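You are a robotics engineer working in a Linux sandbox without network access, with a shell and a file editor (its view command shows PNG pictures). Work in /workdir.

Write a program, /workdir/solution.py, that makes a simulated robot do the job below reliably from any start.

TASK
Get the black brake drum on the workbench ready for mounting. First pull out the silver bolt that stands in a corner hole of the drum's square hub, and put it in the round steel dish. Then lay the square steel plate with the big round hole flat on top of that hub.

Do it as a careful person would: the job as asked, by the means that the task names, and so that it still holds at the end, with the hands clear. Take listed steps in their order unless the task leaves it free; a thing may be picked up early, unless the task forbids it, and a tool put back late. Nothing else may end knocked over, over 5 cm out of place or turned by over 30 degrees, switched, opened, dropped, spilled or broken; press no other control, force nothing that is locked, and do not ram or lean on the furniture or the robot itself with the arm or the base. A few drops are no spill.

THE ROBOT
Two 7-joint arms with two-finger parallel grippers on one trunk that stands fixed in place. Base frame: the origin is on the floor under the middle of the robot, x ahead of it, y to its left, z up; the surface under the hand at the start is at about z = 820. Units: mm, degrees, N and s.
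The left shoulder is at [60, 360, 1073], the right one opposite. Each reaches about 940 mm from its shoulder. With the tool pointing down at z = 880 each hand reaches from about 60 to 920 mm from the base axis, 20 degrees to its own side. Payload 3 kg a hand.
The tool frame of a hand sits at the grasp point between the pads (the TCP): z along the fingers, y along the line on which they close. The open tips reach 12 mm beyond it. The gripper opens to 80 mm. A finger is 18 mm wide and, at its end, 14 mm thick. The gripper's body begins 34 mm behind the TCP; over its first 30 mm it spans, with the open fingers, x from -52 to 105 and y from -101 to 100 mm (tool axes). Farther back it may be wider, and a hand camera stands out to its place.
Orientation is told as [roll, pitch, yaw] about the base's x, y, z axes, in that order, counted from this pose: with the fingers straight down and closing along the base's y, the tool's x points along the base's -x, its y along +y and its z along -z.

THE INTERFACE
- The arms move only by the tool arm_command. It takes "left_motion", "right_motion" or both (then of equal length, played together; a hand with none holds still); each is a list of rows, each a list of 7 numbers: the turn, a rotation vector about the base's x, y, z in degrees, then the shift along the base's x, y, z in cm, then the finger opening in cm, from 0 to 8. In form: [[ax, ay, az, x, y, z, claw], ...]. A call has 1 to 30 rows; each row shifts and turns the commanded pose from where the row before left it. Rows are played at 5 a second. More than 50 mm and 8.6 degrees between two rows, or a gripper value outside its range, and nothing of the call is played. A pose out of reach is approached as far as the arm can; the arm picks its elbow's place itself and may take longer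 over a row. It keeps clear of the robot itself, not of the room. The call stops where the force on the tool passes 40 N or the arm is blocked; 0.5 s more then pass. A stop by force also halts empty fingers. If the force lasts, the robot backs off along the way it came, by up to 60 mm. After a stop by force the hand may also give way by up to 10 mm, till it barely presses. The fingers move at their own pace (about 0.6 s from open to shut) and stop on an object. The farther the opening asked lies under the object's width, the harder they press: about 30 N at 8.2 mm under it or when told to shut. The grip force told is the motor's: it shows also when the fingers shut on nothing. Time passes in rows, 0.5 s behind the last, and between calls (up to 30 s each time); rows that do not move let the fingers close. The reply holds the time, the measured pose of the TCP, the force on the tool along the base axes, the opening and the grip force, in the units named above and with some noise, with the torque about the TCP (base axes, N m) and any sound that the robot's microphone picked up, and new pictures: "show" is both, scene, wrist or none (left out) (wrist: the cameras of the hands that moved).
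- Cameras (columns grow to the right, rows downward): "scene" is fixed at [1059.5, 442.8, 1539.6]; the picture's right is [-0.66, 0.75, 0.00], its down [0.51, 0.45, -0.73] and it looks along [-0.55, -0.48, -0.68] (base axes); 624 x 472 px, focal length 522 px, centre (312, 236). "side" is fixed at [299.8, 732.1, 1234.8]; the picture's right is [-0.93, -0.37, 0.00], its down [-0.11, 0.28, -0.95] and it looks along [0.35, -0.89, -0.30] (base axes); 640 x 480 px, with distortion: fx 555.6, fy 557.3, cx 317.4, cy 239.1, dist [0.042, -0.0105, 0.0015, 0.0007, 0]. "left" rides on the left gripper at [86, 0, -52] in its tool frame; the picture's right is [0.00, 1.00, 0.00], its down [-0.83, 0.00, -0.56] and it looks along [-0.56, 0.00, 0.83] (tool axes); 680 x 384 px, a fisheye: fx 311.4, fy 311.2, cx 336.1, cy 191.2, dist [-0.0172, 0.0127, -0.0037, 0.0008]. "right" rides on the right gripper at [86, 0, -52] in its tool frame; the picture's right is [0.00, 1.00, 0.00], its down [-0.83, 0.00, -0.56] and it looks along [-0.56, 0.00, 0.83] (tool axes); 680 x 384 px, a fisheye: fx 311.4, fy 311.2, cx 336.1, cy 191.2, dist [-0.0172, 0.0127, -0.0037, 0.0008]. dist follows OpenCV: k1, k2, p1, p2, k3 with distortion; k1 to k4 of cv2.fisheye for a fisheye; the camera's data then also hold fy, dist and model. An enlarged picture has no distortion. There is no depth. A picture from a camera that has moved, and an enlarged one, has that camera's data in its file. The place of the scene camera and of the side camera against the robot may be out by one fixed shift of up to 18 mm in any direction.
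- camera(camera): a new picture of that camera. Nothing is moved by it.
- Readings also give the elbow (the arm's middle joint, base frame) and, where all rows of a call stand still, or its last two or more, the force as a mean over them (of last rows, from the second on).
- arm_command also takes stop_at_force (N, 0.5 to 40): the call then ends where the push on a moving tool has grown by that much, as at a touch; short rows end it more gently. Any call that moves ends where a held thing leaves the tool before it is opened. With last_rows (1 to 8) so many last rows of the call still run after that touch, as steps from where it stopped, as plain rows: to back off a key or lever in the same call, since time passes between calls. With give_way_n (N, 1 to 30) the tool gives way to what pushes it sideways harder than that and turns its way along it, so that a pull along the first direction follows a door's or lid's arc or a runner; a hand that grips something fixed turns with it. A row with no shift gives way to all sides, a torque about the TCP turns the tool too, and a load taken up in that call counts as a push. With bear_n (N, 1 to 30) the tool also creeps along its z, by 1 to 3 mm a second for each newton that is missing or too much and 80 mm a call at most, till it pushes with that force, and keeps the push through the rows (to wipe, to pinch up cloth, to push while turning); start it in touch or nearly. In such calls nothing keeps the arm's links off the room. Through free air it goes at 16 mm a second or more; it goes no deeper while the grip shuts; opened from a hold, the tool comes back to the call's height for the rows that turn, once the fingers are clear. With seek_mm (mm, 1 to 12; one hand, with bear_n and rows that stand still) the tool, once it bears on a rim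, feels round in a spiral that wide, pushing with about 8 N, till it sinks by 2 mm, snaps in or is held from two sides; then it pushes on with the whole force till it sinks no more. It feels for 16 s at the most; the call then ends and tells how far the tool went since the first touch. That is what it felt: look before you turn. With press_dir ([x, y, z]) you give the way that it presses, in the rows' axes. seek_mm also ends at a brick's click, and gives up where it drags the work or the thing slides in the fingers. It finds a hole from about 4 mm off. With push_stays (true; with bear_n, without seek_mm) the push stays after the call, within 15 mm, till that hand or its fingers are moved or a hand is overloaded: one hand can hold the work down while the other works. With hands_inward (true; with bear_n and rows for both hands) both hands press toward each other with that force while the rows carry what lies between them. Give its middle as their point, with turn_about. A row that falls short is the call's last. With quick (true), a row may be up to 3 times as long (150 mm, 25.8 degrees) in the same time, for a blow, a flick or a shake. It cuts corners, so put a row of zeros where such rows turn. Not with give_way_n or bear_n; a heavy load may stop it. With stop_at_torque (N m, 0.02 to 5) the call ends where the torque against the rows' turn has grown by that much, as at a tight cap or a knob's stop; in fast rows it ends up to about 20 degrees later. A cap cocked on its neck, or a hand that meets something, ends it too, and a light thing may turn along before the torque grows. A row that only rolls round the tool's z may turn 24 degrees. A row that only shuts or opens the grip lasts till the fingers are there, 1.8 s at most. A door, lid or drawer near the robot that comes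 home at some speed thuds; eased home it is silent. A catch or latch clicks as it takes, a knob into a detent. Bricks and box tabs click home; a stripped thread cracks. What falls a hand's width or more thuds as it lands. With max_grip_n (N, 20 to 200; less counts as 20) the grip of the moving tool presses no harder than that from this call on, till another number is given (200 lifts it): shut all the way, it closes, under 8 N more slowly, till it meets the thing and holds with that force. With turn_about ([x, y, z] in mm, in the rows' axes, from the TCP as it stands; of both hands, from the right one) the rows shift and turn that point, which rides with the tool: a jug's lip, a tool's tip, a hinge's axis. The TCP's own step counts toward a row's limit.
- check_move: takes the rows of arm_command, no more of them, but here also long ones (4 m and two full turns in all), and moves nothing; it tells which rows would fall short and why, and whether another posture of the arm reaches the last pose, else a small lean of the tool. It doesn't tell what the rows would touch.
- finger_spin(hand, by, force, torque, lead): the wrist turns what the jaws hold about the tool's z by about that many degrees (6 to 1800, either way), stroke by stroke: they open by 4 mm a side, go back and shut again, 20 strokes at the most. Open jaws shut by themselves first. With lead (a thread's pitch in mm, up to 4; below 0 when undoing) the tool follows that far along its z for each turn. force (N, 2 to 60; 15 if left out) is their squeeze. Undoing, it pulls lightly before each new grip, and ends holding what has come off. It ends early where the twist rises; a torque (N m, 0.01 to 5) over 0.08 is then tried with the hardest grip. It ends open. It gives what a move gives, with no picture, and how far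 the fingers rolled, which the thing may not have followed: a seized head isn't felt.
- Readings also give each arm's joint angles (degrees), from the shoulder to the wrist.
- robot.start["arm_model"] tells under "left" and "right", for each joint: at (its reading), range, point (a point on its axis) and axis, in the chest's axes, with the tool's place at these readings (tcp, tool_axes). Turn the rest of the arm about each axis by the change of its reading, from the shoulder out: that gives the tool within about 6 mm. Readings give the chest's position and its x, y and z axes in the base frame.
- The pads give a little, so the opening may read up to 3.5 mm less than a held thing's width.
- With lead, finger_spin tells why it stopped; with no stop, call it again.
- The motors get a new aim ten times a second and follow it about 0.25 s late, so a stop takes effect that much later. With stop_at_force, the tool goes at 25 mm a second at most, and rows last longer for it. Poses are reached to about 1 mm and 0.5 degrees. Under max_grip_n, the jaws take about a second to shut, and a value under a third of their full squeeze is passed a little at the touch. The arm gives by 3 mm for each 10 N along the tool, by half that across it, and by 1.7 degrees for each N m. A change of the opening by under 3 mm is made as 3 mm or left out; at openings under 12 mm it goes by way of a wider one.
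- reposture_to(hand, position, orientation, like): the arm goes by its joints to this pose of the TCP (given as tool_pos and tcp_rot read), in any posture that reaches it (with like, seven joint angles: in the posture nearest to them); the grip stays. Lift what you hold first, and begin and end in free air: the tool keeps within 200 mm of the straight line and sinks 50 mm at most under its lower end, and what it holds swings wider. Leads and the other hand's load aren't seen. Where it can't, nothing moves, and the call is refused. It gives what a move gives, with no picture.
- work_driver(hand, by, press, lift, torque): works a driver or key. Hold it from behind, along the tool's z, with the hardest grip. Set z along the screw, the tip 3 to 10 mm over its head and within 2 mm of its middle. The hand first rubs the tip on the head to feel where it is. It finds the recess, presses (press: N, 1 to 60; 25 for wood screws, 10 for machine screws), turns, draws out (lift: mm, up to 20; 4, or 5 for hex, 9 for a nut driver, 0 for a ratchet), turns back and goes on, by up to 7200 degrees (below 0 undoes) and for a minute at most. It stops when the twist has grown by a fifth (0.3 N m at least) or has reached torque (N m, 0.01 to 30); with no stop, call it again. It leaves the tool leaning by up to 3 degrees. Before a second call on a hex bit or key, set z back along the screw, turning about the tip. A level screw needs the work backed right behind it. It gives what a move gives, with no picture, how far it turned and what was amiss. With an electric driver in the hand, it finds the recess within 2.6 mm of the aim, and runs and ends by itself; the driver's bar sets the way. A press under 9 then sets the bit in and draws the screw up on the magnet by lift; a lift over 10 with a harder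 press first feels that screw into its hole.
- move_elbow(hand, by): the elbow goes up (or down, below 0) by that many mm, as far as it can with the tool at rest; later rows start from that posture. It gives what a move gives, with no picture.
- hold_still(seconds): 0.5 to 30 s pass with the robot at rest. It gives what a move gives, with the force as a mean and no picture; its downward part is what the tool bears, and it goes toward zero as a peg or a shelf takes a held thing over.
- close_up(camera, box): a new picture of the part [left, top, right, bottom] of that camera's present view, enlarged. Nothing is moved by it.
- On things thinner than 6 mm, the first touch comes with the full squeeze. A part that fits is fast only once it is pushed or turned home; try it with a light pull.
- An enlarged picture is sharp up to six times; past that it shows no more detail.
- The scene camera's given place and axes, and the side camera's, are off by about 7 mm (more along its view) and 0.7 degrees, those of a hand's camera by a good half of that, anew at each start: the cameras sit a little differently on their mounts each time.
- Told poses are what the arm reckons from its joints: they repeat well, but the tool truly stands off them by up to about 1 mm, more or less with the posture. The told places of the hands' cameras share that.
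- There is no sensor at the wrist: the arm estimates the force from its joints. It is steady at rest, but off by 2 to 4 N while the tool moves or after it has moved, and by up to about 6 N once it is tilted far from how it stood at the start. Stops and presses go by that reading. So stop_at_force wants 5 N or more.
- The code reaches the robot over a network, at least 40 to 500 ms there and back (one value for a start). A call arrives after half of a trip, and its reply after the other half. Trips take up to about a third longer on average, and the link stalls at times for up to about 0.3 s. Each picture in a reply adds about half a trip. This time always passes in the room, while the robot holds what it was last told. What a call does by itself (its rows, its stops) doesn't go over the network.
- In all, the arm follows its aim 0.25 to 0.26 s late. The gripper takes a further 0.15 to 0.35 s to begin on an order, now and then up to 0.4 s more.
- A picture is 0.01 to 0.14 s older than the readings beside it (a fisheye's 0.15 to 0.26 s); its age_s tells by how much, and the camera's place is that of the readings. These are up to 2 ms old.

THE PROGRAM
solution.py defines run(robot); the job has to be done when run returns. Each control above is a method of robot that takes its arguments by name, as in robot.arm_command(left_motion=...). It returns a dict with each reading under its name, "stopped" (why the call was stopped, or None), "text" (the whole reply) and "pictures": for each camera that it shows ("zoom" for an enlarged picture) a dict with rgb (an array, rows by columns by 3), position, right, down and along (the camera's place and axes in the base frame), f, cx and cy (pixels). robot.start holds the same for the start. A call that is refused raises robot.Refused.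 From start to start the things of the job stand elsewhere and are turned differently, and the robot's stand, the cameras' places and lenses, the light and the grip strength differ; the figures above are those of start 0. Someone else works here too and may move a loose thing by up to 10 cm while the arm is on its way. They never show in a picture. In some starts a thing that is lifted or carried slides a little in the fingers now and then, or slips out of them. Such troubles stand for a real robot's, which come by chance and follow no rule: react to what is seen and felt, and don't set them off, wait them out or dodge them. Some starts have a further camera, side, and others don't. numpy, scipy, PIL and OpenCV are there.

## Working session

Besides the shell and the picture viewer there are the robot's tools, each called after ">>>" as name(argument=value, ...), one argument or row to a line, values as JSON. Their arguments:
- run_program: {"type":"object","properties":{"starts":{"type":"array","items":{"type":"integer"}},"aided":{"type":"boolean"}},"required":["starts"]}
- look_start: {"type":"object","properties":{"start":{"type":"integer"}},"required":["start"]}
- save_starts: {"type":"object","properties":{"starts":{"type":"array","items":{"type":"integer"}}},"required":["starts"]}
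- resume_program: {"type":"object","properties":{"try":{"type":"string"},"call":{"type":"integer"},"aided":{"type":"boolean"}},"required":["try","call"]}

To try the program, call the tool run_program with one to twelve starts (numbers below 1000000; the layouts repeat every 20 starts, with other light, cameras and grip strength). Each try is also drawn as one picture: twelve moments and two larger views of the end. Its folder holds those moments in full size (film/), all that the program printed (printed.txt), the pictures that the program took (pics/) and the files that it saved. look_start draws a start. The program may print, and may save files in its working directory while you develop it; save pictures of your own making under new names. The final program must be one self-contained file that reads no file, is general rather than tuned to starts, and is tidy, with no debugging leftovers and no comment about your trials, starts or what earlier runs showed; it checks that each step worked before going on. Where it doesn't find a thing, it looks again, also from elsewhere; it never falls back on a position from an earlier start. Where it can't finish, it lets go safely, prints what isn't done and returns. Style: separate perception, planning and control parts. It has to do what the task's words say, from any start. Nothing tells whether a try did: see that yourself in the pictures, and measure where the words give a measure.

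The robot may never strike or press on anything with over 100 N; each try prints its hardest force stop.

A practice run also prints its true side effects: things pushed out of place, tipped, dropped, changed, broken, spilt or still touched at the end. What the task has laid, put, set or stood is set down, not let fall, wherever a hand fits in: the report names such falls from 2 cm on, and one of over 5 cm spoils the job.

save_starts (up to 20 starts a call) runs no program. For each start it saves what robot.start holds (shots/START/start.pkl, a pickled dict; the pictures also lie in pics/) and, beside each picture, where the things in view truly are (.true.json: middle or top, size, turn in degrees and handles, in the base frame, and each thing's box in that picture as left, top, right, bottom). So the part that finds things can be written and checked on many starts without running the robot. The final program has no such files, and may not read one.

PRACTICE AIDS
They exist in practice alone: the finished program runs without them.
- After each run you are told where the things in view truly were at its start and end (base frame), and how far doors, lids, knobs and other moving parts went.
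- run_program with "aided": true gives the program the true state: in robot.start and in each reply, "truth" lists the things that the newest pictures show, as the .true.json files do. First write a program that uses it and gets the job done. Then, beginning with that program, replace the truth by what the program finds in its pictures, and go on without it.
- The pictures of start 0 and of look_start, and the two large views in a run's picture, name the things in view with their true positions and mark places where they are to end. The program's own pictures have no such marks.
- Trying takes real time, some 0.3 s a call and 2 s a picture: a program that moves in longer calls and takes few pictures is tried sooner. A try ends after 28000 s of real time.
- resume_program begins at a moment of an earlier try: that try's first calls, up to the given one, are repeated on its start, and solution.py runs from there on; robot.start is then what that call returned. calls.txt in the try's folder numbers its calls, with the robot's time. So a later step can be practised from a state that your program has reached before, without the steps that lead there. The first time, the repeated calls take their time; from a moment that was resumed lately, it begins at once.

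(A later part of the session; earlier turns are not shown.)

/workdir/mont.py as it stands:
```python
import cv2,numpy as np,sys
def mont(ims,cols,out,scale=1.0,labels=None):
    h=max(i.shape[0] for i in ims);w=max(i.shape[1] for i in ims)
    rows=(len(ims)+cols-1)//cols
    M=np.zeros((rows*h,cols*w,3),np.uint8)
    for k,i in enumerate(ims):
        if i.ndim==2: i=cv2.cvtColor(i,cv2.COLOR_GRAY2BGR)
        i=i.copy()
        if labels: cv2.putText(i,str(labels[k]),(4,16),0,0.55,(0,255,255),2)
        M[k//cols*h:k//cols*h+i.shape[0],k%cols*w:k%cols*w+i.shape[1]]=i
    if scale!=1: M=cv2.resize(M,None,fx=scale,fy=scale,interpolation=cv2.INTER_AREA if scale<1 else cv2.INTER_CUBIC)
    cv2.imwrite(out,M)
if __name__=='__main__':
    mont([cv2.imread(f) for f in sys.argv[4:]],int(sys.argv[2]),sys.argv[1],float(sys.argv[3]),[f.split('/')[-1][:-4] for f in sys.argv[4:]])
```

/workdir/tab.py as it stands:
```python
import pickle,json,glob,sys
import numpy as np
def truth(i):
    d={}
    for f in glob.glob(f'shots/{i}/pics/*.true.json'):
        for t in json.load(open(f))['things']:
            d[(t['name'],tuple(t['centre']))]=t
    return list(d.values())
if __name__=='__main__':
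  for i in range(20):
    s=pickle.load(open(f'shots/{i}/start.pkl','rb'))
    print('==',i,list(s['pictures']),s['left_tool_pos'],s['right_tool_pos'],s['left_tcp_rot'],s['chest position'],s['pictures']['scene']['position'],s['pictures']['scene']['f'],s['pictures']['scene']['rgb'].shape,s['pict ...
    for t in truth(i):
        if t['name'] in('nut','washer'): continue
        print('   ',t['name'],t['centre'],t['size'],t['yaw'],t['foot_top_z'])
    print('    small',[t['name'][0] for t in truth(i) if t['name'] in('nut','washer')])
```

View /workdir/v/sc0.png

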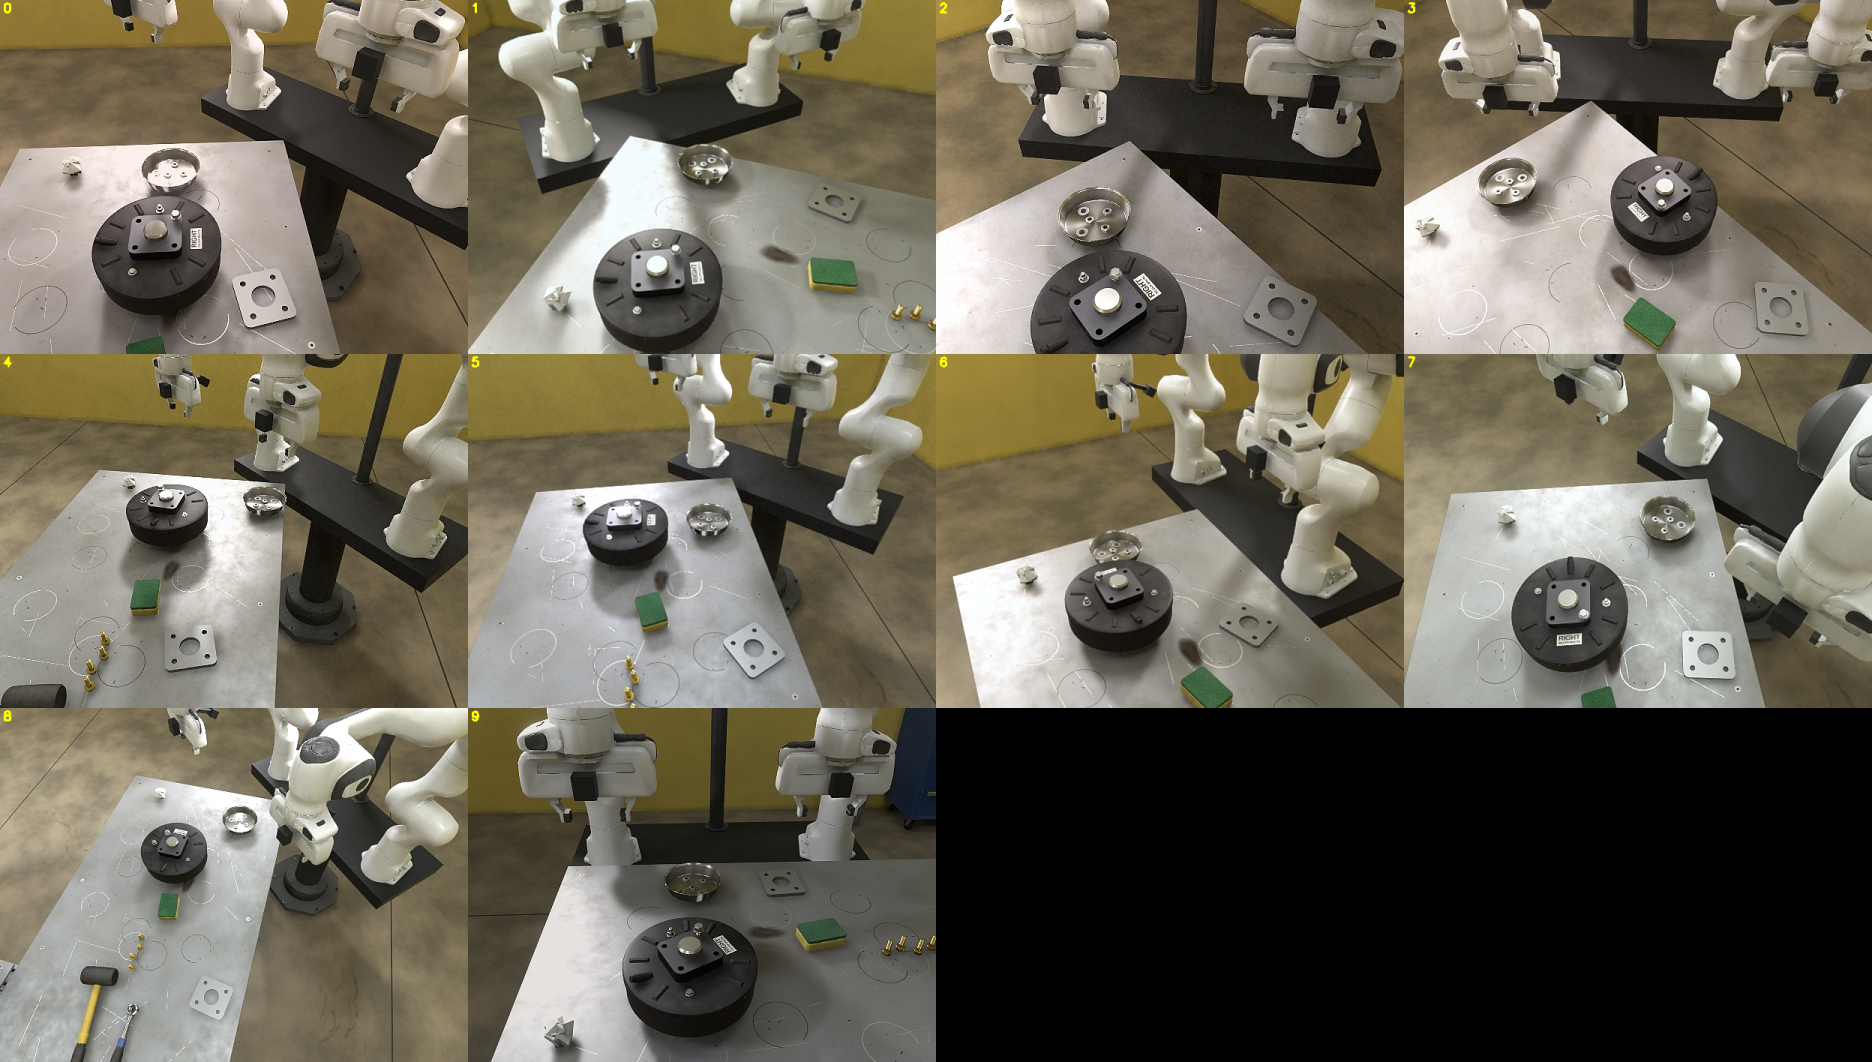

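View /workdir/v/sc10.png

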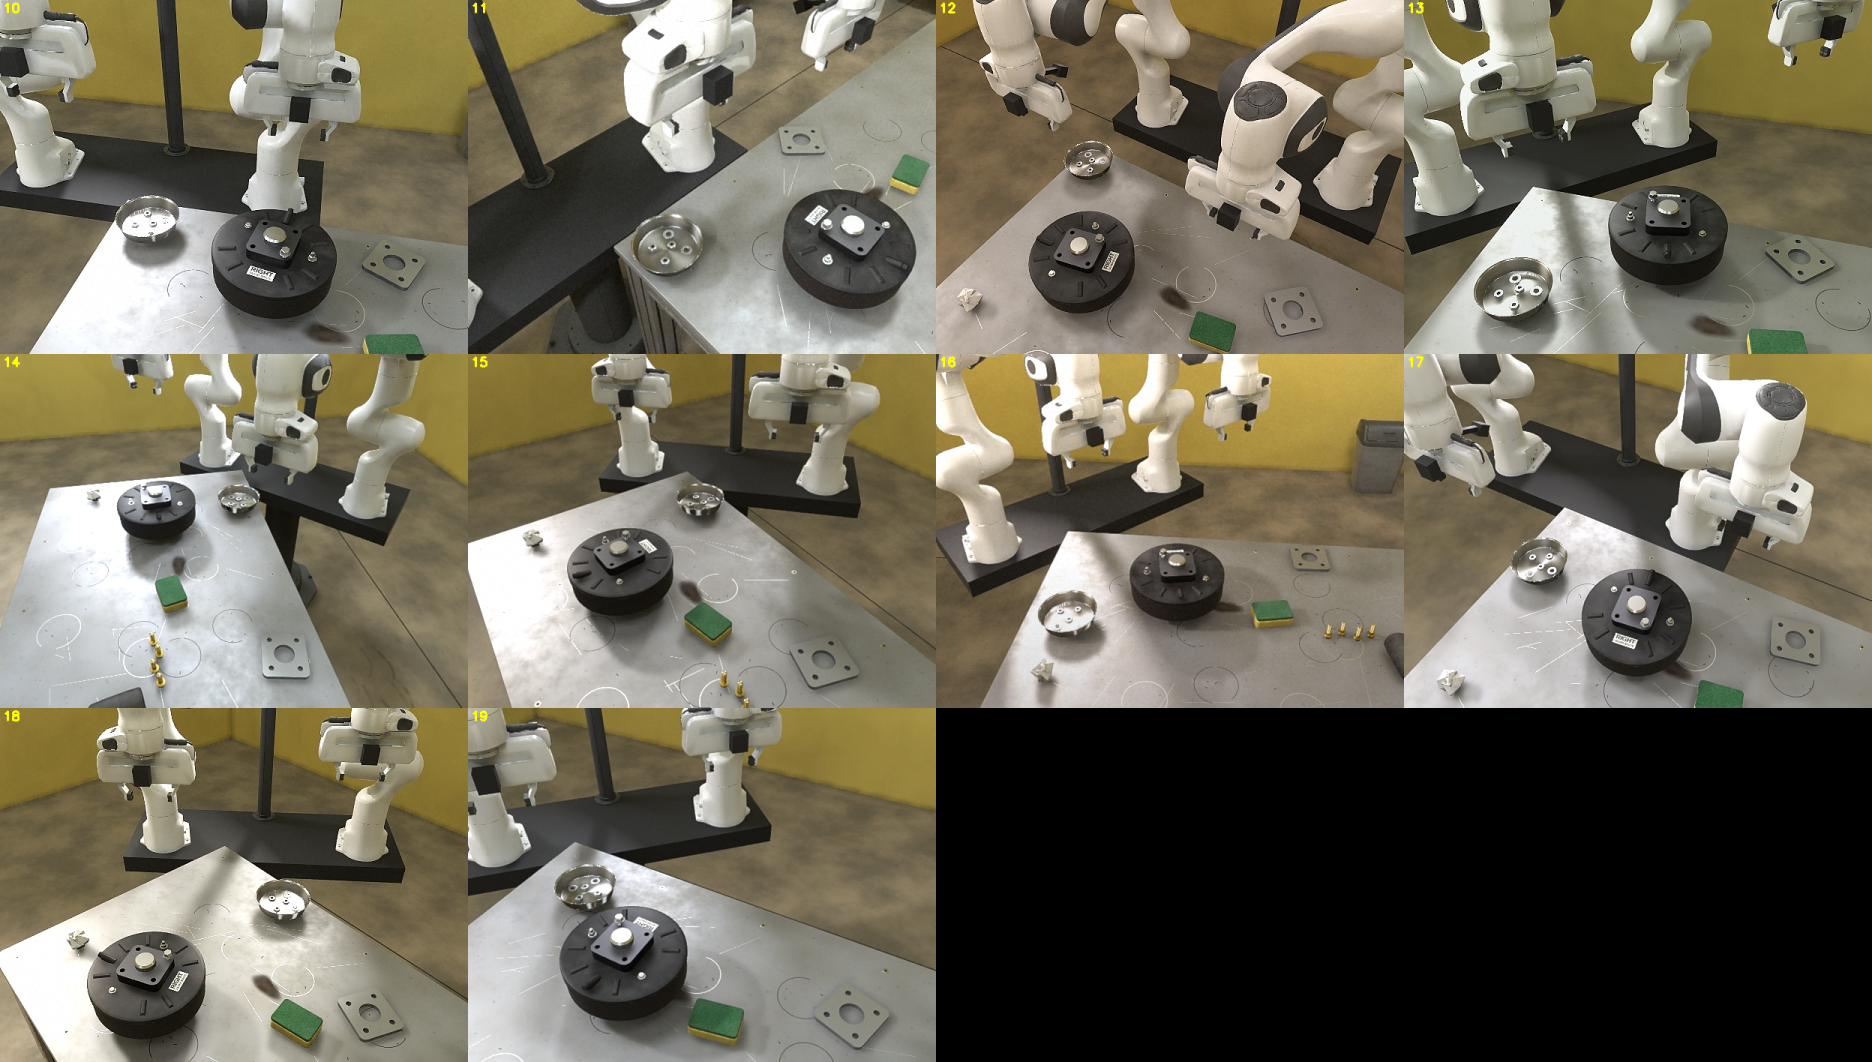

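```bash
cd /workdir; sed -i "s/print('   ',t\['name'\],t\['centre'\],t\['size'\],t\['yaw'\],t\['foot_top_z'\])/print('   ',t['name'][-8:],t['centre'],t.get('size'),t.get('yaw'),t.get('foot_top_z'))/" tab.py; python3 tab.py | grep -v small | sed -n '35,200p' | cut -c1-150; grep -l sponge shots/*/pics/*.true.json | head -3
```

```text
    nge bolt [669.0, 321.0, 939.0] [21.0, 21.0, 41.0] 1.0 [919.0, 960.0]
    rts dish [552.0, 111.0, 841.0] [150.0, 146.0, 42.0] -149.0 [820.0, 862.0]
    ng plate [367.0, 502.0, 825.0] [104.0, 112.0, 10.0] 23.0 [820.0, 830.0]
    ake drum [636.0, 357.0, 888.0] [249.0, 249.0, 137.0] 1.0 [820.0, 957.0]
    sponge [560.0, 630.0, 836.0] None None None
== 7 ['scene', 'right', 'left', 'side'] [661.5, 186.8, 1203.7] [519.0, -331.9, 1205.0] [0.0, 0.0, 0.0] [0.3, -0.1, 1073.0] [ 971.5  167.3 1701.7] 531.
    nge bolt [773.0, -121.0, 939.0] [21.0, 21.0, 41.0] 134.0 [919.0, 960.0]
    rts dish [406.0, -182.0, 841.0] [150.0, 146.0, 42.0] 83.0 [820.0, 862.0]
    ng plate [632.0, 107.0, 825.0] [104.0, 112.0, 10.0] 38.0 [820.0, 830.0]
    ake drum [770.0, -170.0, 888.0] [249.0, 249.0, 137.0] 135.0 [820.0, 957.0]
    per ball [671.0, -532.0, 846.0] [51.0, 50.0, 52.0] -135.0 [820.0, 872.0]
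== 8 ['scene', 'right', 'left', 'side'] [566.4, 312.4, 1187.8] [624.8, -183.1, 1214.3] [0.0, 0.0, 0.0] [-0.1, 0.1, 1073.0] [ 938.4  639.2 1823.4] 395.
    nge bolt [794.0, -101.0, 939.0] [21.0, 21.0, 41.0] -46.0 [919.0, 960.0]
    rts dish [482.0, -92.0, 841.0] [150.0, 146.0, 42.0] 175.0 [820.0, 862.0]
    ng plate [928.0, 474.0, 825.0] [104.0, 112.0, 10.0] -143.0 [820.0, 830.0]
    ake drum [798.0, -52.0, 888.0] [249.0, 249.0, 137.0] -45.0 [820.0, 957.0]
    per ball [706.0, -426.0, 846.0] [51.0, 50.0, 52.0] -135.0 [820.0, 872.0]
== 9 ['scene', 'right', 'left', 'side'] [549.3, 145.2, 1139.7] [636.3, -266.0, 1178.7] [0.0, 0.0, 0.0] [-0.2, 0.0, 1072.8] [1257.5 -119.7 1477.7] 563.
    nge bolt [662.0, -101.0, 939.0] [21.0, 21.0, 41.0] -152.0 [919.0, 960.0]
    rts dish [357.0, -103.0, 841.0] [150.0, 146.0, 42.0] -92.0 [820.0, 862.0]
    ng plate [336.0, 136.0, 825.0] [104.0, 112.0, 10.0] 94.0 [820.0, 830.0]
    ake drum [708.0, -118.0, 888.0] [249.0, 249.0, 137.0] -152.0 [820.0, 957.0]
    sponge [560.0, 180.0, 836.0] None None None
    nge bolt [612.0, 315.0, 840.0] [21.0, 21.0, 41.0] 21.0 [820.0, 861.0]
    nge bolt [600.0, 350.0, 840.0] [21.0, 21.0, 41.0] -16.0 [820.0, 861.0]
    per ball [801.0, -352.0, 846.0] [51.0, 50.0, 52.0] -90.0 [820.0, 872.0]
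    nge bolt [612.0, 385.0, 840.0] [21.0, 21.0, 41.0] -53.0 [820.0, 861.0]
    nge bolt [600.0, 420.0, 840.0] [21.0, 21.0, 41.0] -90.0 [820.0, 861.0]
== 10 ['scene', 'right', 'left', 'side'] [352.4, 416.0, 1147.2] [485.3, 4.5, 1242.6] [-0.1, -0.1, 0.0] [-0.1, -0.0, 1072.9] [1080.4  432.9 1554.4] 598
    nge bolt [465.0, 419.0, 939.0] [21.0, 21.0, 41.0] 79.0 [919.0, 960.0]
    rts dish [315.0, 85.0, 841.0] [150.0, 146.0, 42.0] -8.0 [820.0, 862.0]
    ng plate [321.0, 652.0, 825.0] [104.0, 112.0, 10.0] 61.0 [820.0, 830.0]
    ake drum [422.0, 394.0, 888.0] [249.0, 249.0, 137.0] 79.0 [820.0, 957.0]
    sponge [560.0, 630.0, 836.0] None None None
== 11 ['scene', 'right', 'left', 'side'] [389.2, 458.8, 1166.9] [402.4, 79.5, 1244.1] [0.0, 0.0, 0.0] [-0.2, 0.0, 1073.1] [ 791.  -268.1 1634. ] 608.3
    nge bolt [551.0, 269.0, 939.0] [21.0, 21.0, 41.0] -87.0 [919.0, 960.0]
    rts dish [317.0, 64.0, 841.0] [150.0, 146.0, 42.0] 7.0 [820.0, 862.0]
    ng plate [295.0, 550.0, 825.0] [104.0, 112.0, 10.0] -44.0 [820.0, 830.0]
    ake drum [586.0, 304.0, 888.0] [249.0, 249.0, 137.0] -87.0 [820.0, 957.0]
    sponge [560.0, 630.0, 836.0] None None None
== 12 ['scene', 'right', 'left', 'side'] [613.0, 200.5, 1138.5] [618.9, -284.1, 1174.6] [0.0, 0.0, -0.1] [-0.1, -0.0, 1073.1] [1027.   321.1 1749.2] 5
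    nge bolt [697.0, -85.0, 939.0] [21.0, 21.0, 41.0] -166.0 [919.0, 960.0]
    rts dish [451.0, -344.0, 841.0] [150.0, 146.0, 42.0] 99.0 [820.0, 862.0]
    ng plate [559.0, 365.0, 825.0] [104.0, 112.0, 10.0] 43.0 [820.0, 830.0]
    ake drum [738.0, -113.0, 888.0] [249.0, 249.0, 137.0] -166.0 [820.0, 957.0]
    sponge [710.0, 230.0, 836.0] None None None
    nge bolt [762.0, 365.0, 840.0] [21.0, 21.0, 41.0] 21.0 [820.0, 861.0]
    nge bolt [750.0, 400.0, 840.0] [21.0, 21.0, 41.0] -16.0 [820.0, 861.0]
    nge bolt [762.0, 435.0, 840.0] [21.0, 21.0, 41.0] -53.0 [820.0, 861.0]
    nge bolt [750.0, 470.0, 840.0] [21.0, 21.0, 41.0] -90.0 [820.0, 861.0]
== 13 ['scene', 'right', 'left', 'side'] [613.5, 318.3, 1222.7] [587.1, -231.6, 1172.5] [-0.1, 0.0, 0.0] [0.0, 0.0, 1073.2] [1229.6 -389.9 1565.8] 623
    nge bolt [555.0, 7.0, 939.0] [21.0, 21.0, 41.0] -123.0 [919.0, 960.0]
    rts dish [567.0, -311.0, 841.0] [150.0, 146.0, 42.0] 35.0 [820.0, 862.0]
    ng plate [758.0, 256.0, 825.0] [104.0, 112.0, 10.0] 90.0 [820.0, 830.0]
    ake drum [604.0, 14.0, 888.0] [249.0, 249.0, 137.0] -123.0 [820.0, 957.0]
    per ball [706.0, -497.0, 846.0] [51.0, 50.0, 52.0] -135.0 [820.0, 872.0]
== 14 ['scene', 'right', 'left', 'side'] [654.1, 237.3, 1143.2] [564.7, -232.4, 1235.0] [0.0, 0.0, 0.0] [0.2, 0.0, 1072.9] [1325.8  555.7 1565.4] 476.
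    nge bolt [654.0, -207.0, 939.0] [21.0, 21.0, 41.0] -43.0 [919.0, 960.0]
    rts dish [414.0, 1.0, 841.0] [150.0, 146.0, 42.0] 123.0 [820.0, 862.0]
    ng plate [868.0, 416.0, 825.0] [104.0, 112.0, 10.0] 122.0 [820.0, 830.0]
    ake drum [655.0, -158.0, 888.0] [249.0, 249.0, 137.0] -43.0 [820.0, 957.0]
    sponge [877.0, 85.0, 836.0] None None None
== 15 ['scene', 'right', 'left', 'side'] [636.8, 227.0, 1194.0] [486.9, -186.5, 1143.9] [0.0, 0.0, 0.0] [-0.0, -0.0, 1072.9] [1486.9  215.6 1587.7] 56
    nge bolt [741.0, -143.0, 939.0] [21.0, 21.0, 41.0] -131.0 [919.0, 960.0]
    rts dish [401.0, -35.0, 841.0] [150.0, 146.0, 42.0] 2.0 [820.0, 862.0]
    ng plate [918.0, 337.0, 825.0] [104.0, 112.0, 10.0] -152.0 [820.0, 830.0]
    ake drum [791.0, -143.0, 888.0] [249.0, 249.0, 137.0] -131.0 [820.0, 957.0]
    per ball [671.0, -461.0, 846.0] [51.0, 50.0, 52.0] -135.0 [820.0, 872.0]
== 16 ['scene', 'right', 'left', 'side'] [639.4, 157.4, 1218.9] [521.4, -214.1, 1219.1] [0.0, 0.0, 0.1] [0.1, 0.1, 1072.9] [1470.  -717.9 1726.9] 648.
    nge bolt [651.0, -97.0, 939.0] [21.0, 21.0, 41.0] -124.0 [919.0, 960.0]
    rts dish [591.0, -362.0, 841.0] [150.0, 146.0, 42.0] -111.0 [820.0, 862.0]
    ng plate [818.0, 323.0, 825.0] [104.0, 112.0, 10.0] -132.0 [820.0, 830.0]
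    ake drum [699.0, -91.0, 888.0] [249.0, 249.0, 137.0] -124.0 [820.0, 957.0]
== 17 ['scene', 'right', 'left', 'side'] [373.5, 560.2, 1153.8] [555.4, 27.1, 1197.7] [0.0, 0.0, 0.0] [-0.2, -0.2, 1072.9] [ 928.6  646.  1751.1] 569.
    nge bolt [526.0, 434.0, 939.0] [21.0, 21.0, 41.0] 99.0 [919.0, 960.0]
    rts dish [444.0, 72.0, 841.0] [150.0, 146.0, 42.0] -44.0 [820.0, 862.0]
    ng plate [333.0, 736.0, 825.0] [104.0, 112.0, 10.0] -166.0 [820.0, 830.0]
    ake drum [495.0, 396.0, 888.0] [249.0, 249.0, 137.0] 99.0 [820.0, 957.0]
    sponge [560.0, 630.0, 836.0] None None None
    per ball [801.0, 98.0, 846.0] [51.0, 50.0, 52.0] -90.0 [820.0, 872.0]
    nge bolt [612.0, 765.0, 840.0] [21.0, 21.0, 41.0] 21.0 [820.0, 861.0]
== 18 ['scene', 'right', 'left', 'side'] [493.7, 211.0, 1226.4] [576.0, -252.8, 1201.4] [-0.1, 0.0, 0.1] [-0.2, -0.1, 1072.9] [1446.1  -22.9 1664.4] 6
    nge bolt [810.0, -191.0, 939.0] [21.0, 21.0, 41.0] 163.0 [919.0, 960.0]
    rts dish [489.0, 60.0, 841.0] [150.0, 146.0, 42.0] 29.0 [820.0, 862.0]
    ng plate [835.0, 247.0, 825.0] [104.0, 112.0, 10.0] 113.0 [820.0, 830.0]
    ake drum [830.0, -236.0, 888.0] [249.0, 249.0, 137.0] 163.0 [820.0, 957.0]
    per ball [671.0, -461.0, 846.0] [51.0, 50.0, 52.0] -135.0 [820.0, 872.0]
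== 19 ['scene', 'right', 'left', 'side'] [496.6, 232.6, 1162.7] [614.3, -210.8, 1212.6] [-0.1, -0.1, 0.1] [0.0, -0.2, 1073.1] [1386.6  -77.8 1630.5] 6
    nge bolt [672.0, -53.0, 939.0] [21.0, 21.0, 41.0] -135.0 [919.0, 960.0]
    rts dish [429.0, -114.0, 841.0] [150.0, 146.0, 42.0] 108.0 [820.0, 862.0]
    ng plate [929.0, 341.0, 825.0] [104.0, 112.0, 10.0] -153.0 [820.0, 830.0]
    ake drum [721.0, -56.0, 888.0] [249.0, 249.0, 137.0] -135.0 [820.0, 957.0]
    per ball [671.0, -461.0, 846.0] [51.0, 50.0, 52.0] -135.0 [820.0, 872.0]
shots/10/pics/000_left.true.json
shots/10/pics/000_right.true.json
shots/10/pics/000_scene.true.json
```

```bash
cd /workdir; python3 -c "
from mont import *
import json
ims=[];lab=[]
for i in range(20):
  for c in ('side',):
    try: T=json.load(open(f'shots/{i}/pics/000_{c}.true.json'))['things']
    except: continue
    for t in T:
      if 'drum' in t['name']:
        b=t['box'];im=cv2.imread(f'shots/{i}/pics/000_{c}.png')[max(b[1]-10,0):b[3]+5,max(b[0],0):b[2]]
        s=460/im.shape[1]
        ims.append(cv2.resize(im,None,fx=s,fy=s,interpolation=cv2.INTER_CUBIC)[:300]);lab.append(i)
mont(ims,4,'v/a.png',1,lab)
"; cat shots/*/pics/*.true.json | grep -o '"name": "[^"]*"' | sort | uniq -c
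```

```text
     44 "name": "crumpled paper ball"
    228 "name": "nut"
     80 "name": "right brake drum"
     80 "name": "silver flange bolt"
     28 "name": "sponge"
     80 "name": "steel parts dish"
     80 "name": "steel setting plate"
    148 "name": "washer"
     36 "name": "yellow flange bolt"
```

View /workdir/v/a.png

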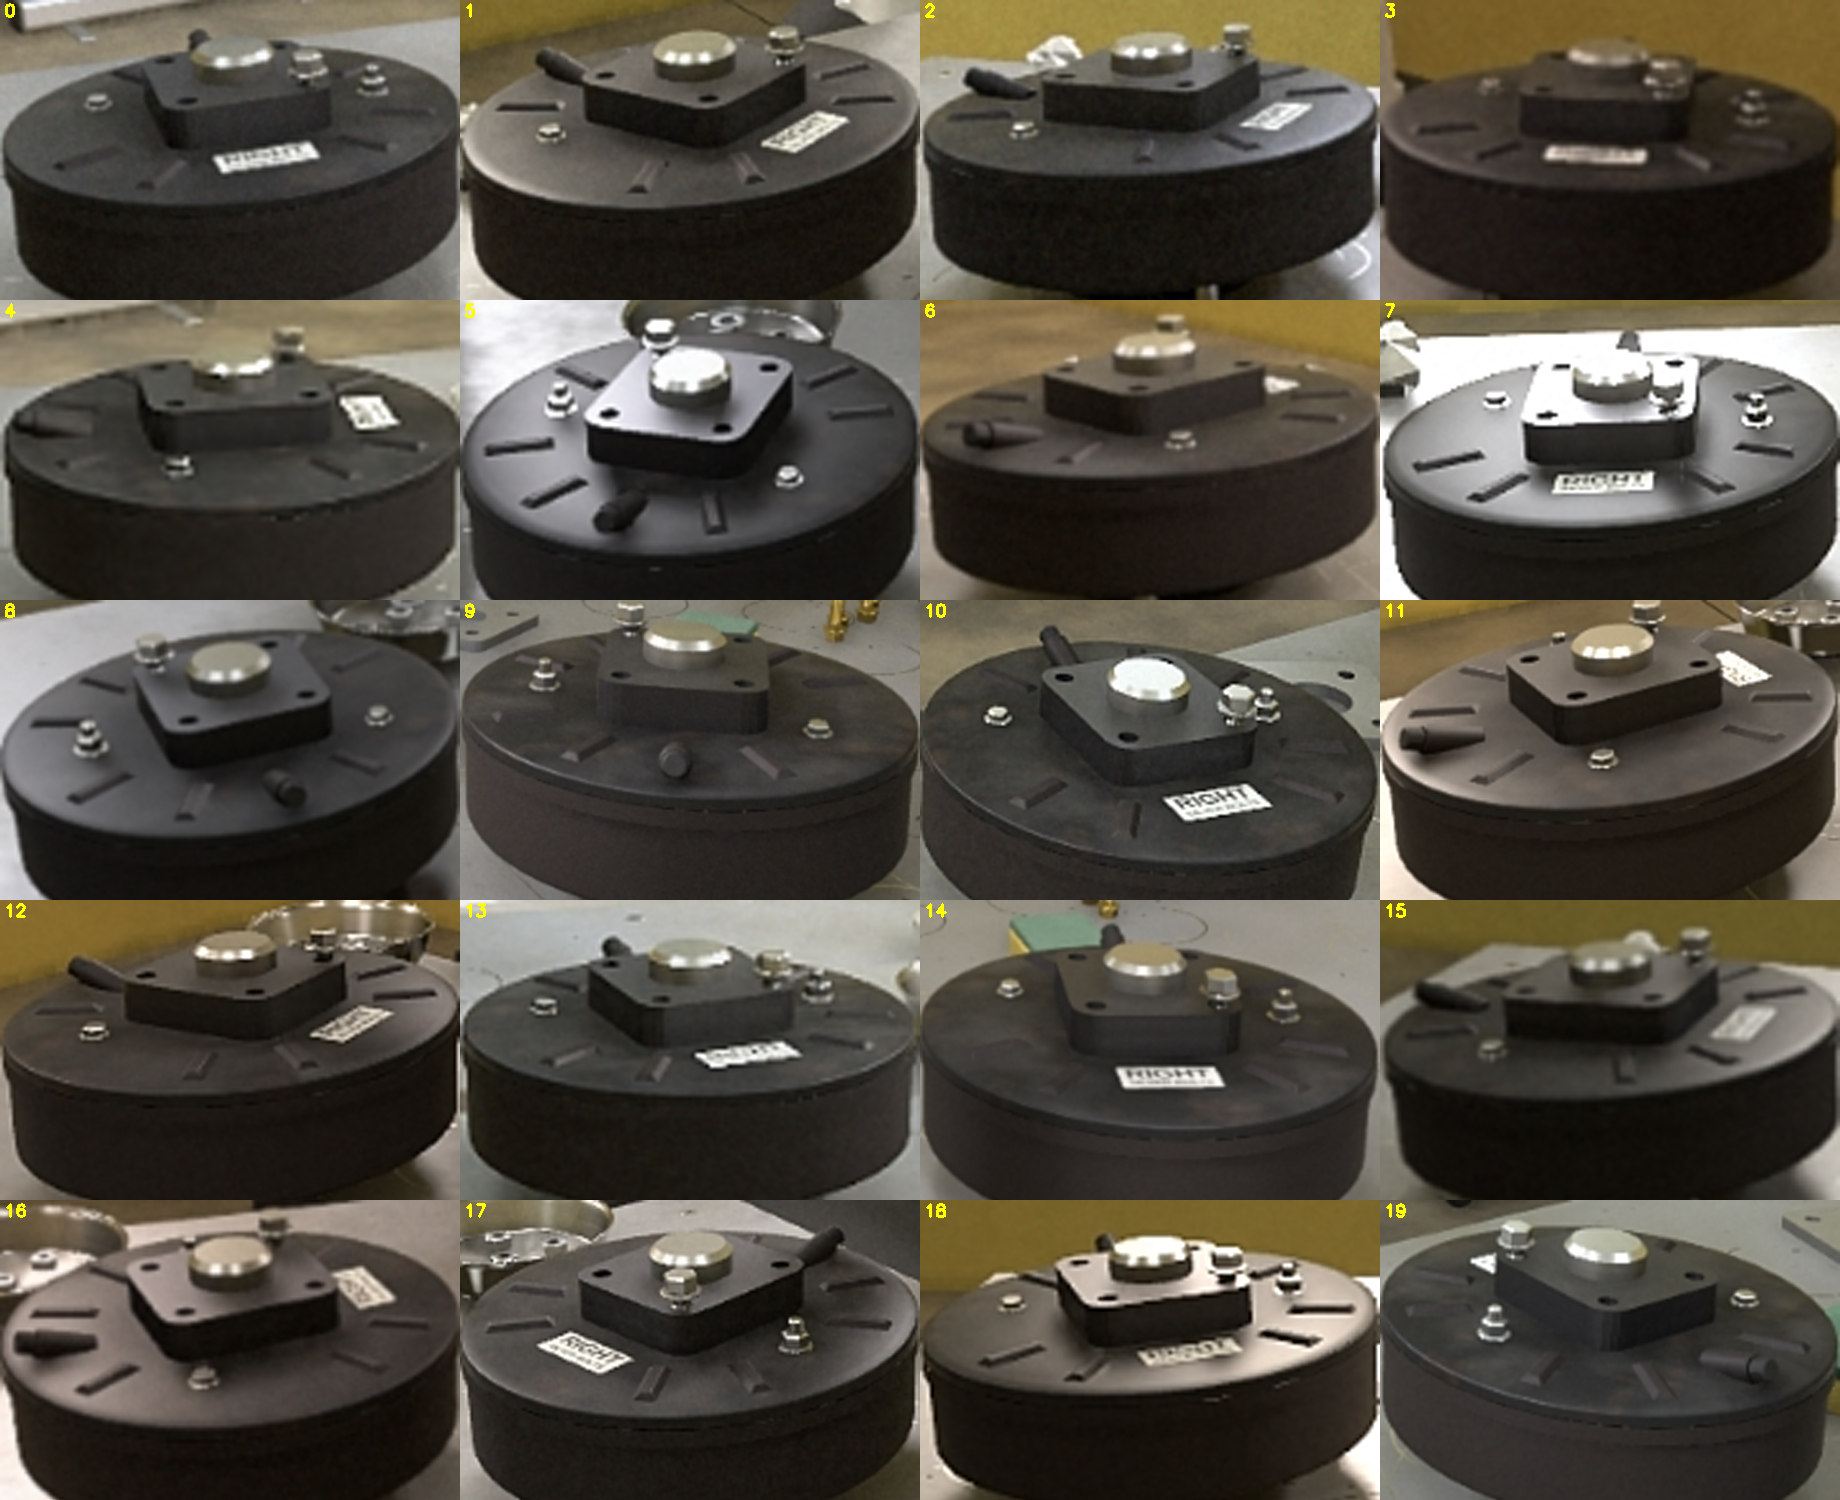

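```bash
cd /workdir; cat > solution.py <<'E'
import numpy as np, pickle
from scipy.spatial.transform import Rotation as Rot
R0=np.diag([-1.,1,-1])
def pose(r,h):
    return np.array(r[h+'_tool_pos'],float), Rot.from_euler('xyz',r[h+'_tcp_rot'],degrees=True).as_matrix()@R0
class B:
    def __init__(s,robot): s.r=robot; s.last=robot.start; s.log=[]
    def move(s,h,p,R,w=80,step=40,**k):
        p0,Ra=pose(s.last,h)
        rv=Rot.from_matrix(R@Ra.T).as_rotvec(degrees=True); d=np.array(p)-p0
        n=int(max(1,np.ceil(np.linalg.norm(d)/step),np.ceil(np.linalg.norm(rv)/8)))
        rows=[[*(rv/n),*(d/n/10),w/10]]*n
        rows=[[float(x) for x in r] for r in rows]
        s.last=s.r.arm_command(**{h+'_motion':rows},**k)
        print(s.last['text']); return s.last
    def shot(s,c,box=None):
        r=s.r.camera(camera=c) if box is None else s.r.close_up(camera=c,box=box)
        print(r['text'], list(r.keys()), {k:{a:(b if a!='rgb' else b.shape) for a,b in v.items()} for k,v in r['pictures'].items()})
        s.log.append(r); return r
def RR(r,p,y): return Rot.from_euler('xyz',[r,p,y],degrees=True).as_matrix()@R0
def run(robot):
    b=B(robot)
    print(robot.check_move(left_motion=[[0,0,0,42,23,-37,8]])['text'])
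    print(robot.check_move(left_motion=[[0,0,0,20,0,-30,8],[0,0,170,0,0,0,8],[0,0,-340,0,0,0,8]])['text'])
    b.move('left',[706,215,930],RR(0,0,0))
    b.shot('left'); b.shot('left',[230,100,450,280])
    b.move('left',[660,215,930],RR(0,25,0))
    b.shot('left'); b.shot('left',[230,0,450,200])
    b.move('left',[500,240,1200],RR(0,0,0))
    b.move('right',[770,0,1060],RR(0,-10,20))
    b.shot('right'); b.shot('right',[230,60,450,260])
    b.move('right',[587,-180,1000],RR(0,0,0))
    b.shot('right'); b.shot('right',[200,30,480,260])
    b.shot('scene',[160,270,264,349])
    b.shot('scene',[300,355,404,445])
    b.shot('side',[140,220,246,300])
    pickle.dump(b.log,open('log.pkl','wb'))
E
```

```text
(no output)
```

>>> run_program(
  starts=[0],
  aided=true,
)

```text
start 0: the program ran to its end; ended at 15 s after 18 calls; force stops 0; side effects: none; picture: runs/002_start0/film.png
truly, at the start (base frame, mm): silver flange bolt middle [743.0, 17.0, 939.0], turned -135.0 degrees; steel parts dish middle [587.0, -180.0, 841.0], turned -91.0 degrees; steel setting plate middle [706.0, 215.0, 825.0], turned -34.0 degrees; right brake drum middle [792.0, 14.0, 888.0], turned -135.0 degrees; nut middle [560.0, -197.0, 838.0], turned -56.0 degrees; washer middle [610.0, -212.0, 835.0], turned -96.0 degrees; nut middle [599.0, -181.0, 838.0], turned -26.0 degrees; nut middle [570.0, -153.0, 838.0], turned -86.0 degrees; washer middle [618.0, -155.0, 835.0], turned -96.0 degrees; crumpled paper ball middle [742.0, -391.0, 846.0], turned -135.0 degrees
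truly, at the end (base frame, mm): silver flange bolt middle [743.0, 17.0, 939.0], turned -135.0 degrees; steel parts dish middle [587.0, -180.0, 841.0], turned -91.0 degrees; steel setting plate middle [706.0, 215.0, 825.0], turned -34.0 degrees; right brake drum middle [792.0, 14.0, 888.0], turned -135.0 degrees; nut middle [599.0, -181.0, 838.0], turned -26.0 degrees; nut middle [560.0, -197.0, 838.0], turned -56.0 degrees; nut middle [570.0, -153.0, 838.0], turned -86.0 degrees; washer middle [610.0, -212.0, 835.0], turned -96.0 degrees; washer middle [618.0, -155.0, 835.0], turned -96.0 degrees; crumpled paper ball middle [742.0, -391.0, 846.0], turned -135.0 degrees
1]
left_elbow: [33.9, 351.0, 1398.0]
right_tool_pos: [587.4, -180.2, 999.2]
right_tcp_rot: [0.1, 0.1, 0.3]
right_wrist_force: [0.5, -1.3, 2.1]
right_ft_torque: [0.19, 0.02, -0.01]
right_width: 80.0
right_grip_force: 0.1
right_joint angles: [10.1, 6.3, 8.8, 121.9, -1.0, 52.0, 19.2]
right_elbow: [171.0, -327.1, 1377.9]
right joints allow a turn about the tool's z of: [100.0, -230.0]
chest position: [0.2, 0.1, 1073.0]
chest axes: [[1.0, 0.0, -0.0001], [0.0, 1.0, 0.0], [0.0001, 0.0, 1.0]]
taken ['stopped', 'text', 'taken', 'truth', 'pictures'] {'right': {'position': array([ 500.7, -180.9, 1050.1]), 'right': array([-0.0068,  1.    ,  0.0035]), 'down': array([0.8272, 0.0037, 0.562 ]), 'along': array([ 0.562 ,  0.0068, -0.8271]), 'f': 311.4, 'cx': 336.1, 'cy': 191.2, 'fy': 311.2, 'dist': array([-0.0172,  0.0127, -0.0037,  0.0008]), 'model': 'fisheye', 'age_s': 0.207, 'rgb': (384, 680, 3)}}
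2.02 times; it has an f, cx and cy of its own ['stopped', 'text', '2.02 times; it has an f, cx and cy of its own', 'truth', 'pictures'] {'zoom': {'position': array([ 500.8, -180.9, 1050.1]), 'right': array([-0.0068,  1.    ,  0.0036]), 'down': array([0.8271, 0.0037, 0.5621]), 'along': array([ 0.562 ,  0.0069, -0.827 ]), 'f': 628.6, 'cx': 328.7, 'cy': 459.9, 'age_s': 0.203, 'rgb': (680, 680, 3)}}
5.97 times; it has an f, cx and cy of its own ['stopped', 'text', '5.97 times; it has an f, cx and cy of its own', 'truth', 'pictures'] {'zoom': {'position': array([1059.5,  442.8, 1539.6]), 'right': array([-0.658,  0.753,  0.   ]), 'down': array([ 0.5123,  0.4477, -0.7329]), 'along': array([-0.5519, -0.4822, -0.6804]), 'f': 3119.2, 'cx': 909.5, 'cy': -203.1, 'age_s': 0.103, 'rgb': (472, 624, 3)}}
5.24 times; it has an f, cx and cy of its own ['stopped', 'text', '5.24 times; it has an f, cx and cy of its own', 'truth', 'pictures'] {'zoom': {'position': array([1059.5,  442.8, 1539.6]), 'right': array([-0.658,  0.753,  0.   ]), 'down': array([ 0.5123,  0.4477, -0.7329]), 'along': array([-0.5519, -0.4822, -0.6804]), 'f': 2738.0, 'cx': 102.2, 'cy': -624.1, 'age_s': 0.09, 'rgb': (472, 624, 3)}}
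6.03 times; it has an f, cx and cy of its own ['stopped', 'text', '6.03 times; it has an f, cx and cy of its own', 'truth', 'pictures'] {'zoom': {'position': array([ 299.8,  732.1, 1234.8]), 'right': array([-0.9308, -0.3656,  0.    ]), 'down': array([-0.1093,  0.2783, -0.9542]), 'along': array([ 0.3489, -0.8882, -0.299 ]), 'f': 3348.6, 'cx': 1067.4, 'cy': 114.9, 'age_s': 0.099, 'rgb': (480, 640, 3)}}
```

```bash
cd /workdir; ls -R runs/002_start0 | head -60; cat runs/002_start0/calls.txt | cut -c1-200; head -50 runs/002_start0/printed.txt | cut -c1-400; python3 mont.py v/a.png 3 1 runs/002_start0/pics/*.png
```

```text
runs/002_start0:
calls.txt
film
film.png
log.pkl
pics
printed.txt
solution.py

runs/002_start0/film:
00_0s.png
01_0s.png
02_5s.png
03_5s.png
04_5s.png
05_5s.png
06_11s.png
07_11s.png
08_11s.png
09_11s.png
10_15s.png
11_15s.png

runs/002_start0/pics:
000_left.json
000_left.png
000_right.json
000_right.png
000_scene.json
000_scene.png
000_side.json
000_side.png
004_left.json
004_left.png
005_zoom.json
005_zoom.png
007_left.json
007_left.png
008_zoom.json
008_zoom.png
013_right.json
013_right.png
014_zoom.json
014_zoom.png
016_right.json
016_right.png
017_zoom.json
017_zoom.png
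018_zoom.json
018_zoom.png
019_zoom.json
019_zoom.png
020_zoom.json
020_zoom.png
1 0.1 s check_move
2 0.3 s check_move
3 2.7 s arm_command
4 2.9 s camera
5 3.1 s close_up
6 4.7 s arm_command
7 4.8 s camera
8 5.0 s close_up
9 7.4 s arm_command
10 10.8 s arm_command
11 11.0 s camera
12 11.2 s close_up
13 14.1 s arm_command
14 14.2 s camera
15 14.4 s close_up
16 14.7 s close_up
17 14.9 s close_up
18 15.1 s close_up
left hand would fall short: row 1 (row 1: the arm is stretched; short by 86.0 mm and 0.0 degrees; no clear posture reaches the last pose from here)
left hand would fall short: row 2, 3 (row 2: joint 7 at its end (1 is at the shoulder); short by 0.0 mm and 24.0 degrees; another posture of the arm reaches the last pose)
time: 2.7
left_tool_pos: [705.5, 214.6, 930.2]
left_tcp_rot: [0.1, 0.1, 0.0]
left_wrist_force: [-1.0, -0.1, -0.5]
left_ft_torque: [0.03, -0.37, -0.1]
left_width: 80.0
left_grip_force: 0.0
left_joint angles: [7.4, 28.5, 6.0, 100.2, -3.7, 51.7, 14.9]
left_elbow: [280.0, 322.9, 1312.1]
right_tool_pos: [554.0, -262.0, 1182.4]
right_tcp_rot: [0.0, 0.0, 0.0]
right_wrist_force: [1.0, 0.1, 0.9]
right_ft_torque: [0.01, 0.07, 0.0]
right_width: 80.0
right_grip_force: 0.1
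right_joint angles: [5.7, -10.6, 5.1, 114.1, 0.9, 76.5, 10.4]
right_elbow: [82.0, -351.1, 1398.9]
left joints allow a turn about the tool's z of: [250.0, -110.0]
chest position: [-0.2, 0.1, 1073.0]
chest axes: [[1.0, -0.0001, 0.0003], [0.0001, 1.0, 0.0], [-0.0003, 0.0, 1.0]]
taken ['stopped', 'text', 'taken', 'truth', 'pictures'] {'left': {'position': array([619.4, 213.5, 979.9]), 'right': array([-7.0e-04,  1.0e+00,  3.1e-03]), 'down': array([ 0.8275, -0.0012,  0.5615]), 'along': array([ 0.5615,  0.0029, -0.8275]), 'f': 311.4, 'cx': 336.1, 'cy': 191.2, 'fy': 311.2, 'dist': array([-0.0172,  0.0127, -0.0037,  0.0008]), 'model': 'fisheye', 'age_s': 0.188, 'rgb': (384, 68
2.86 times; it has an f, cx and cy of its own ['stopped', 'text', '2.86 times; it has an f, cx and cy of its own', 'truth', 'pictures'] {'zoom': {'position': array([619.3, 213.5, 980.2]), 'right': array([-6.0e-04,  1.0e+00,  2.8e-03]), 'down': array([ 0.8264, -0.0011,  0.563 ]), 'along': array([ 0.563 ,  0.0027, -0.8265]), 'f': 890.6, 'cx': 326.5, 'cy': 343.8, 'age_s': 0.208, 'rgb': (680, 680, 3)}
time: 4.7
left_tool_pos: [660.4, 215.1, 930.0]
left_tcp_rot: [-0.2, 24.5, -0.1]
left_wrist_force: [0.2, 2.1, -0.1]
left_ft_torque: [-0.27, -0.07, -0.02]
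left_width: 80.0
left_grip_force: 0.0
left_joint angles: [6.0, 35.6, 7.6, 86.0, 1.2, 82.6, 12.6]
left_elbow: [308.0, 322.9, 1283.1]
right_tool_pos: [554.2, -261.9, 1182.2]
right_tcp_rot: [0.0, 0.0, 0.0]
right_wrist_force: [1.3, -0.4, 1.0]
right_ft_torque: [0.02, 0.06, -0.04]
right_width: 80.0
right_grip_force: 0.0
right_joint angles: [5.7, -10.6, 5.1, 114.1, 1.0, 76.5, 10.4]
right_elbow: [82.0, -351.1, 1398.9]
left joints allow a turn about the tool's z of: [250.0, -110.0]
chest position: [-0.0, 0.1, 1073.0]
chest axes: [[1.0, 0.0, 0.0001], [0.0, 1.0, 0.0], [-0.0001, 0.0, 1.0]]
taken ['stopped', 'text', 'taken', 'truth', 'pictures'] {'left': {'position': array([ 603.7,  214.4, 1011.1]), 'right': array([-5.0e-04,  1.0e+00, -1.8e-03]), 'down': array([9.858e-01, 8.000e-04, 1.678e-01]), 'along': array([ 0.1678, -0.0017, -0.9858]), 'f': 311.4, 'cx': 336.1, 'cy': 191.2, 'fy': 311.2, 'dist': array([-0.0172,  0.0127, -0.0037,  0.0008]), 'model': 'fisheye', 'age_s': 0.187, 'rgb':
2.53 times; it has an f, cx and cy of its own ['stopped', 'text', '2.53 times; it has an f, cx and cy of its own', 'truth', 'pictures'] {'zoom': {'position': array([ 603.7,  214.4, 1011.3]), 'right': array([-6.0e-04,  1.0e+00, -1.5e-03]), 'down': array([9.858e-01, 9.000e-04, 1.677e-01]), 'along': array([ 0.1677, -0.0014, -0.9858]), 'f': 788.6, 'cx': 326.5, 'cy': 624.9, 'age_s': 0.207, 'rgb': (680,
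time: 7.4
left_tool_pos: [499.5, 239.8, 1199.7]
left_tcp_rot: [0.0, 0.3, 0.2]
left_wrist_force: [-1.0, 0.5, 0.5]
```

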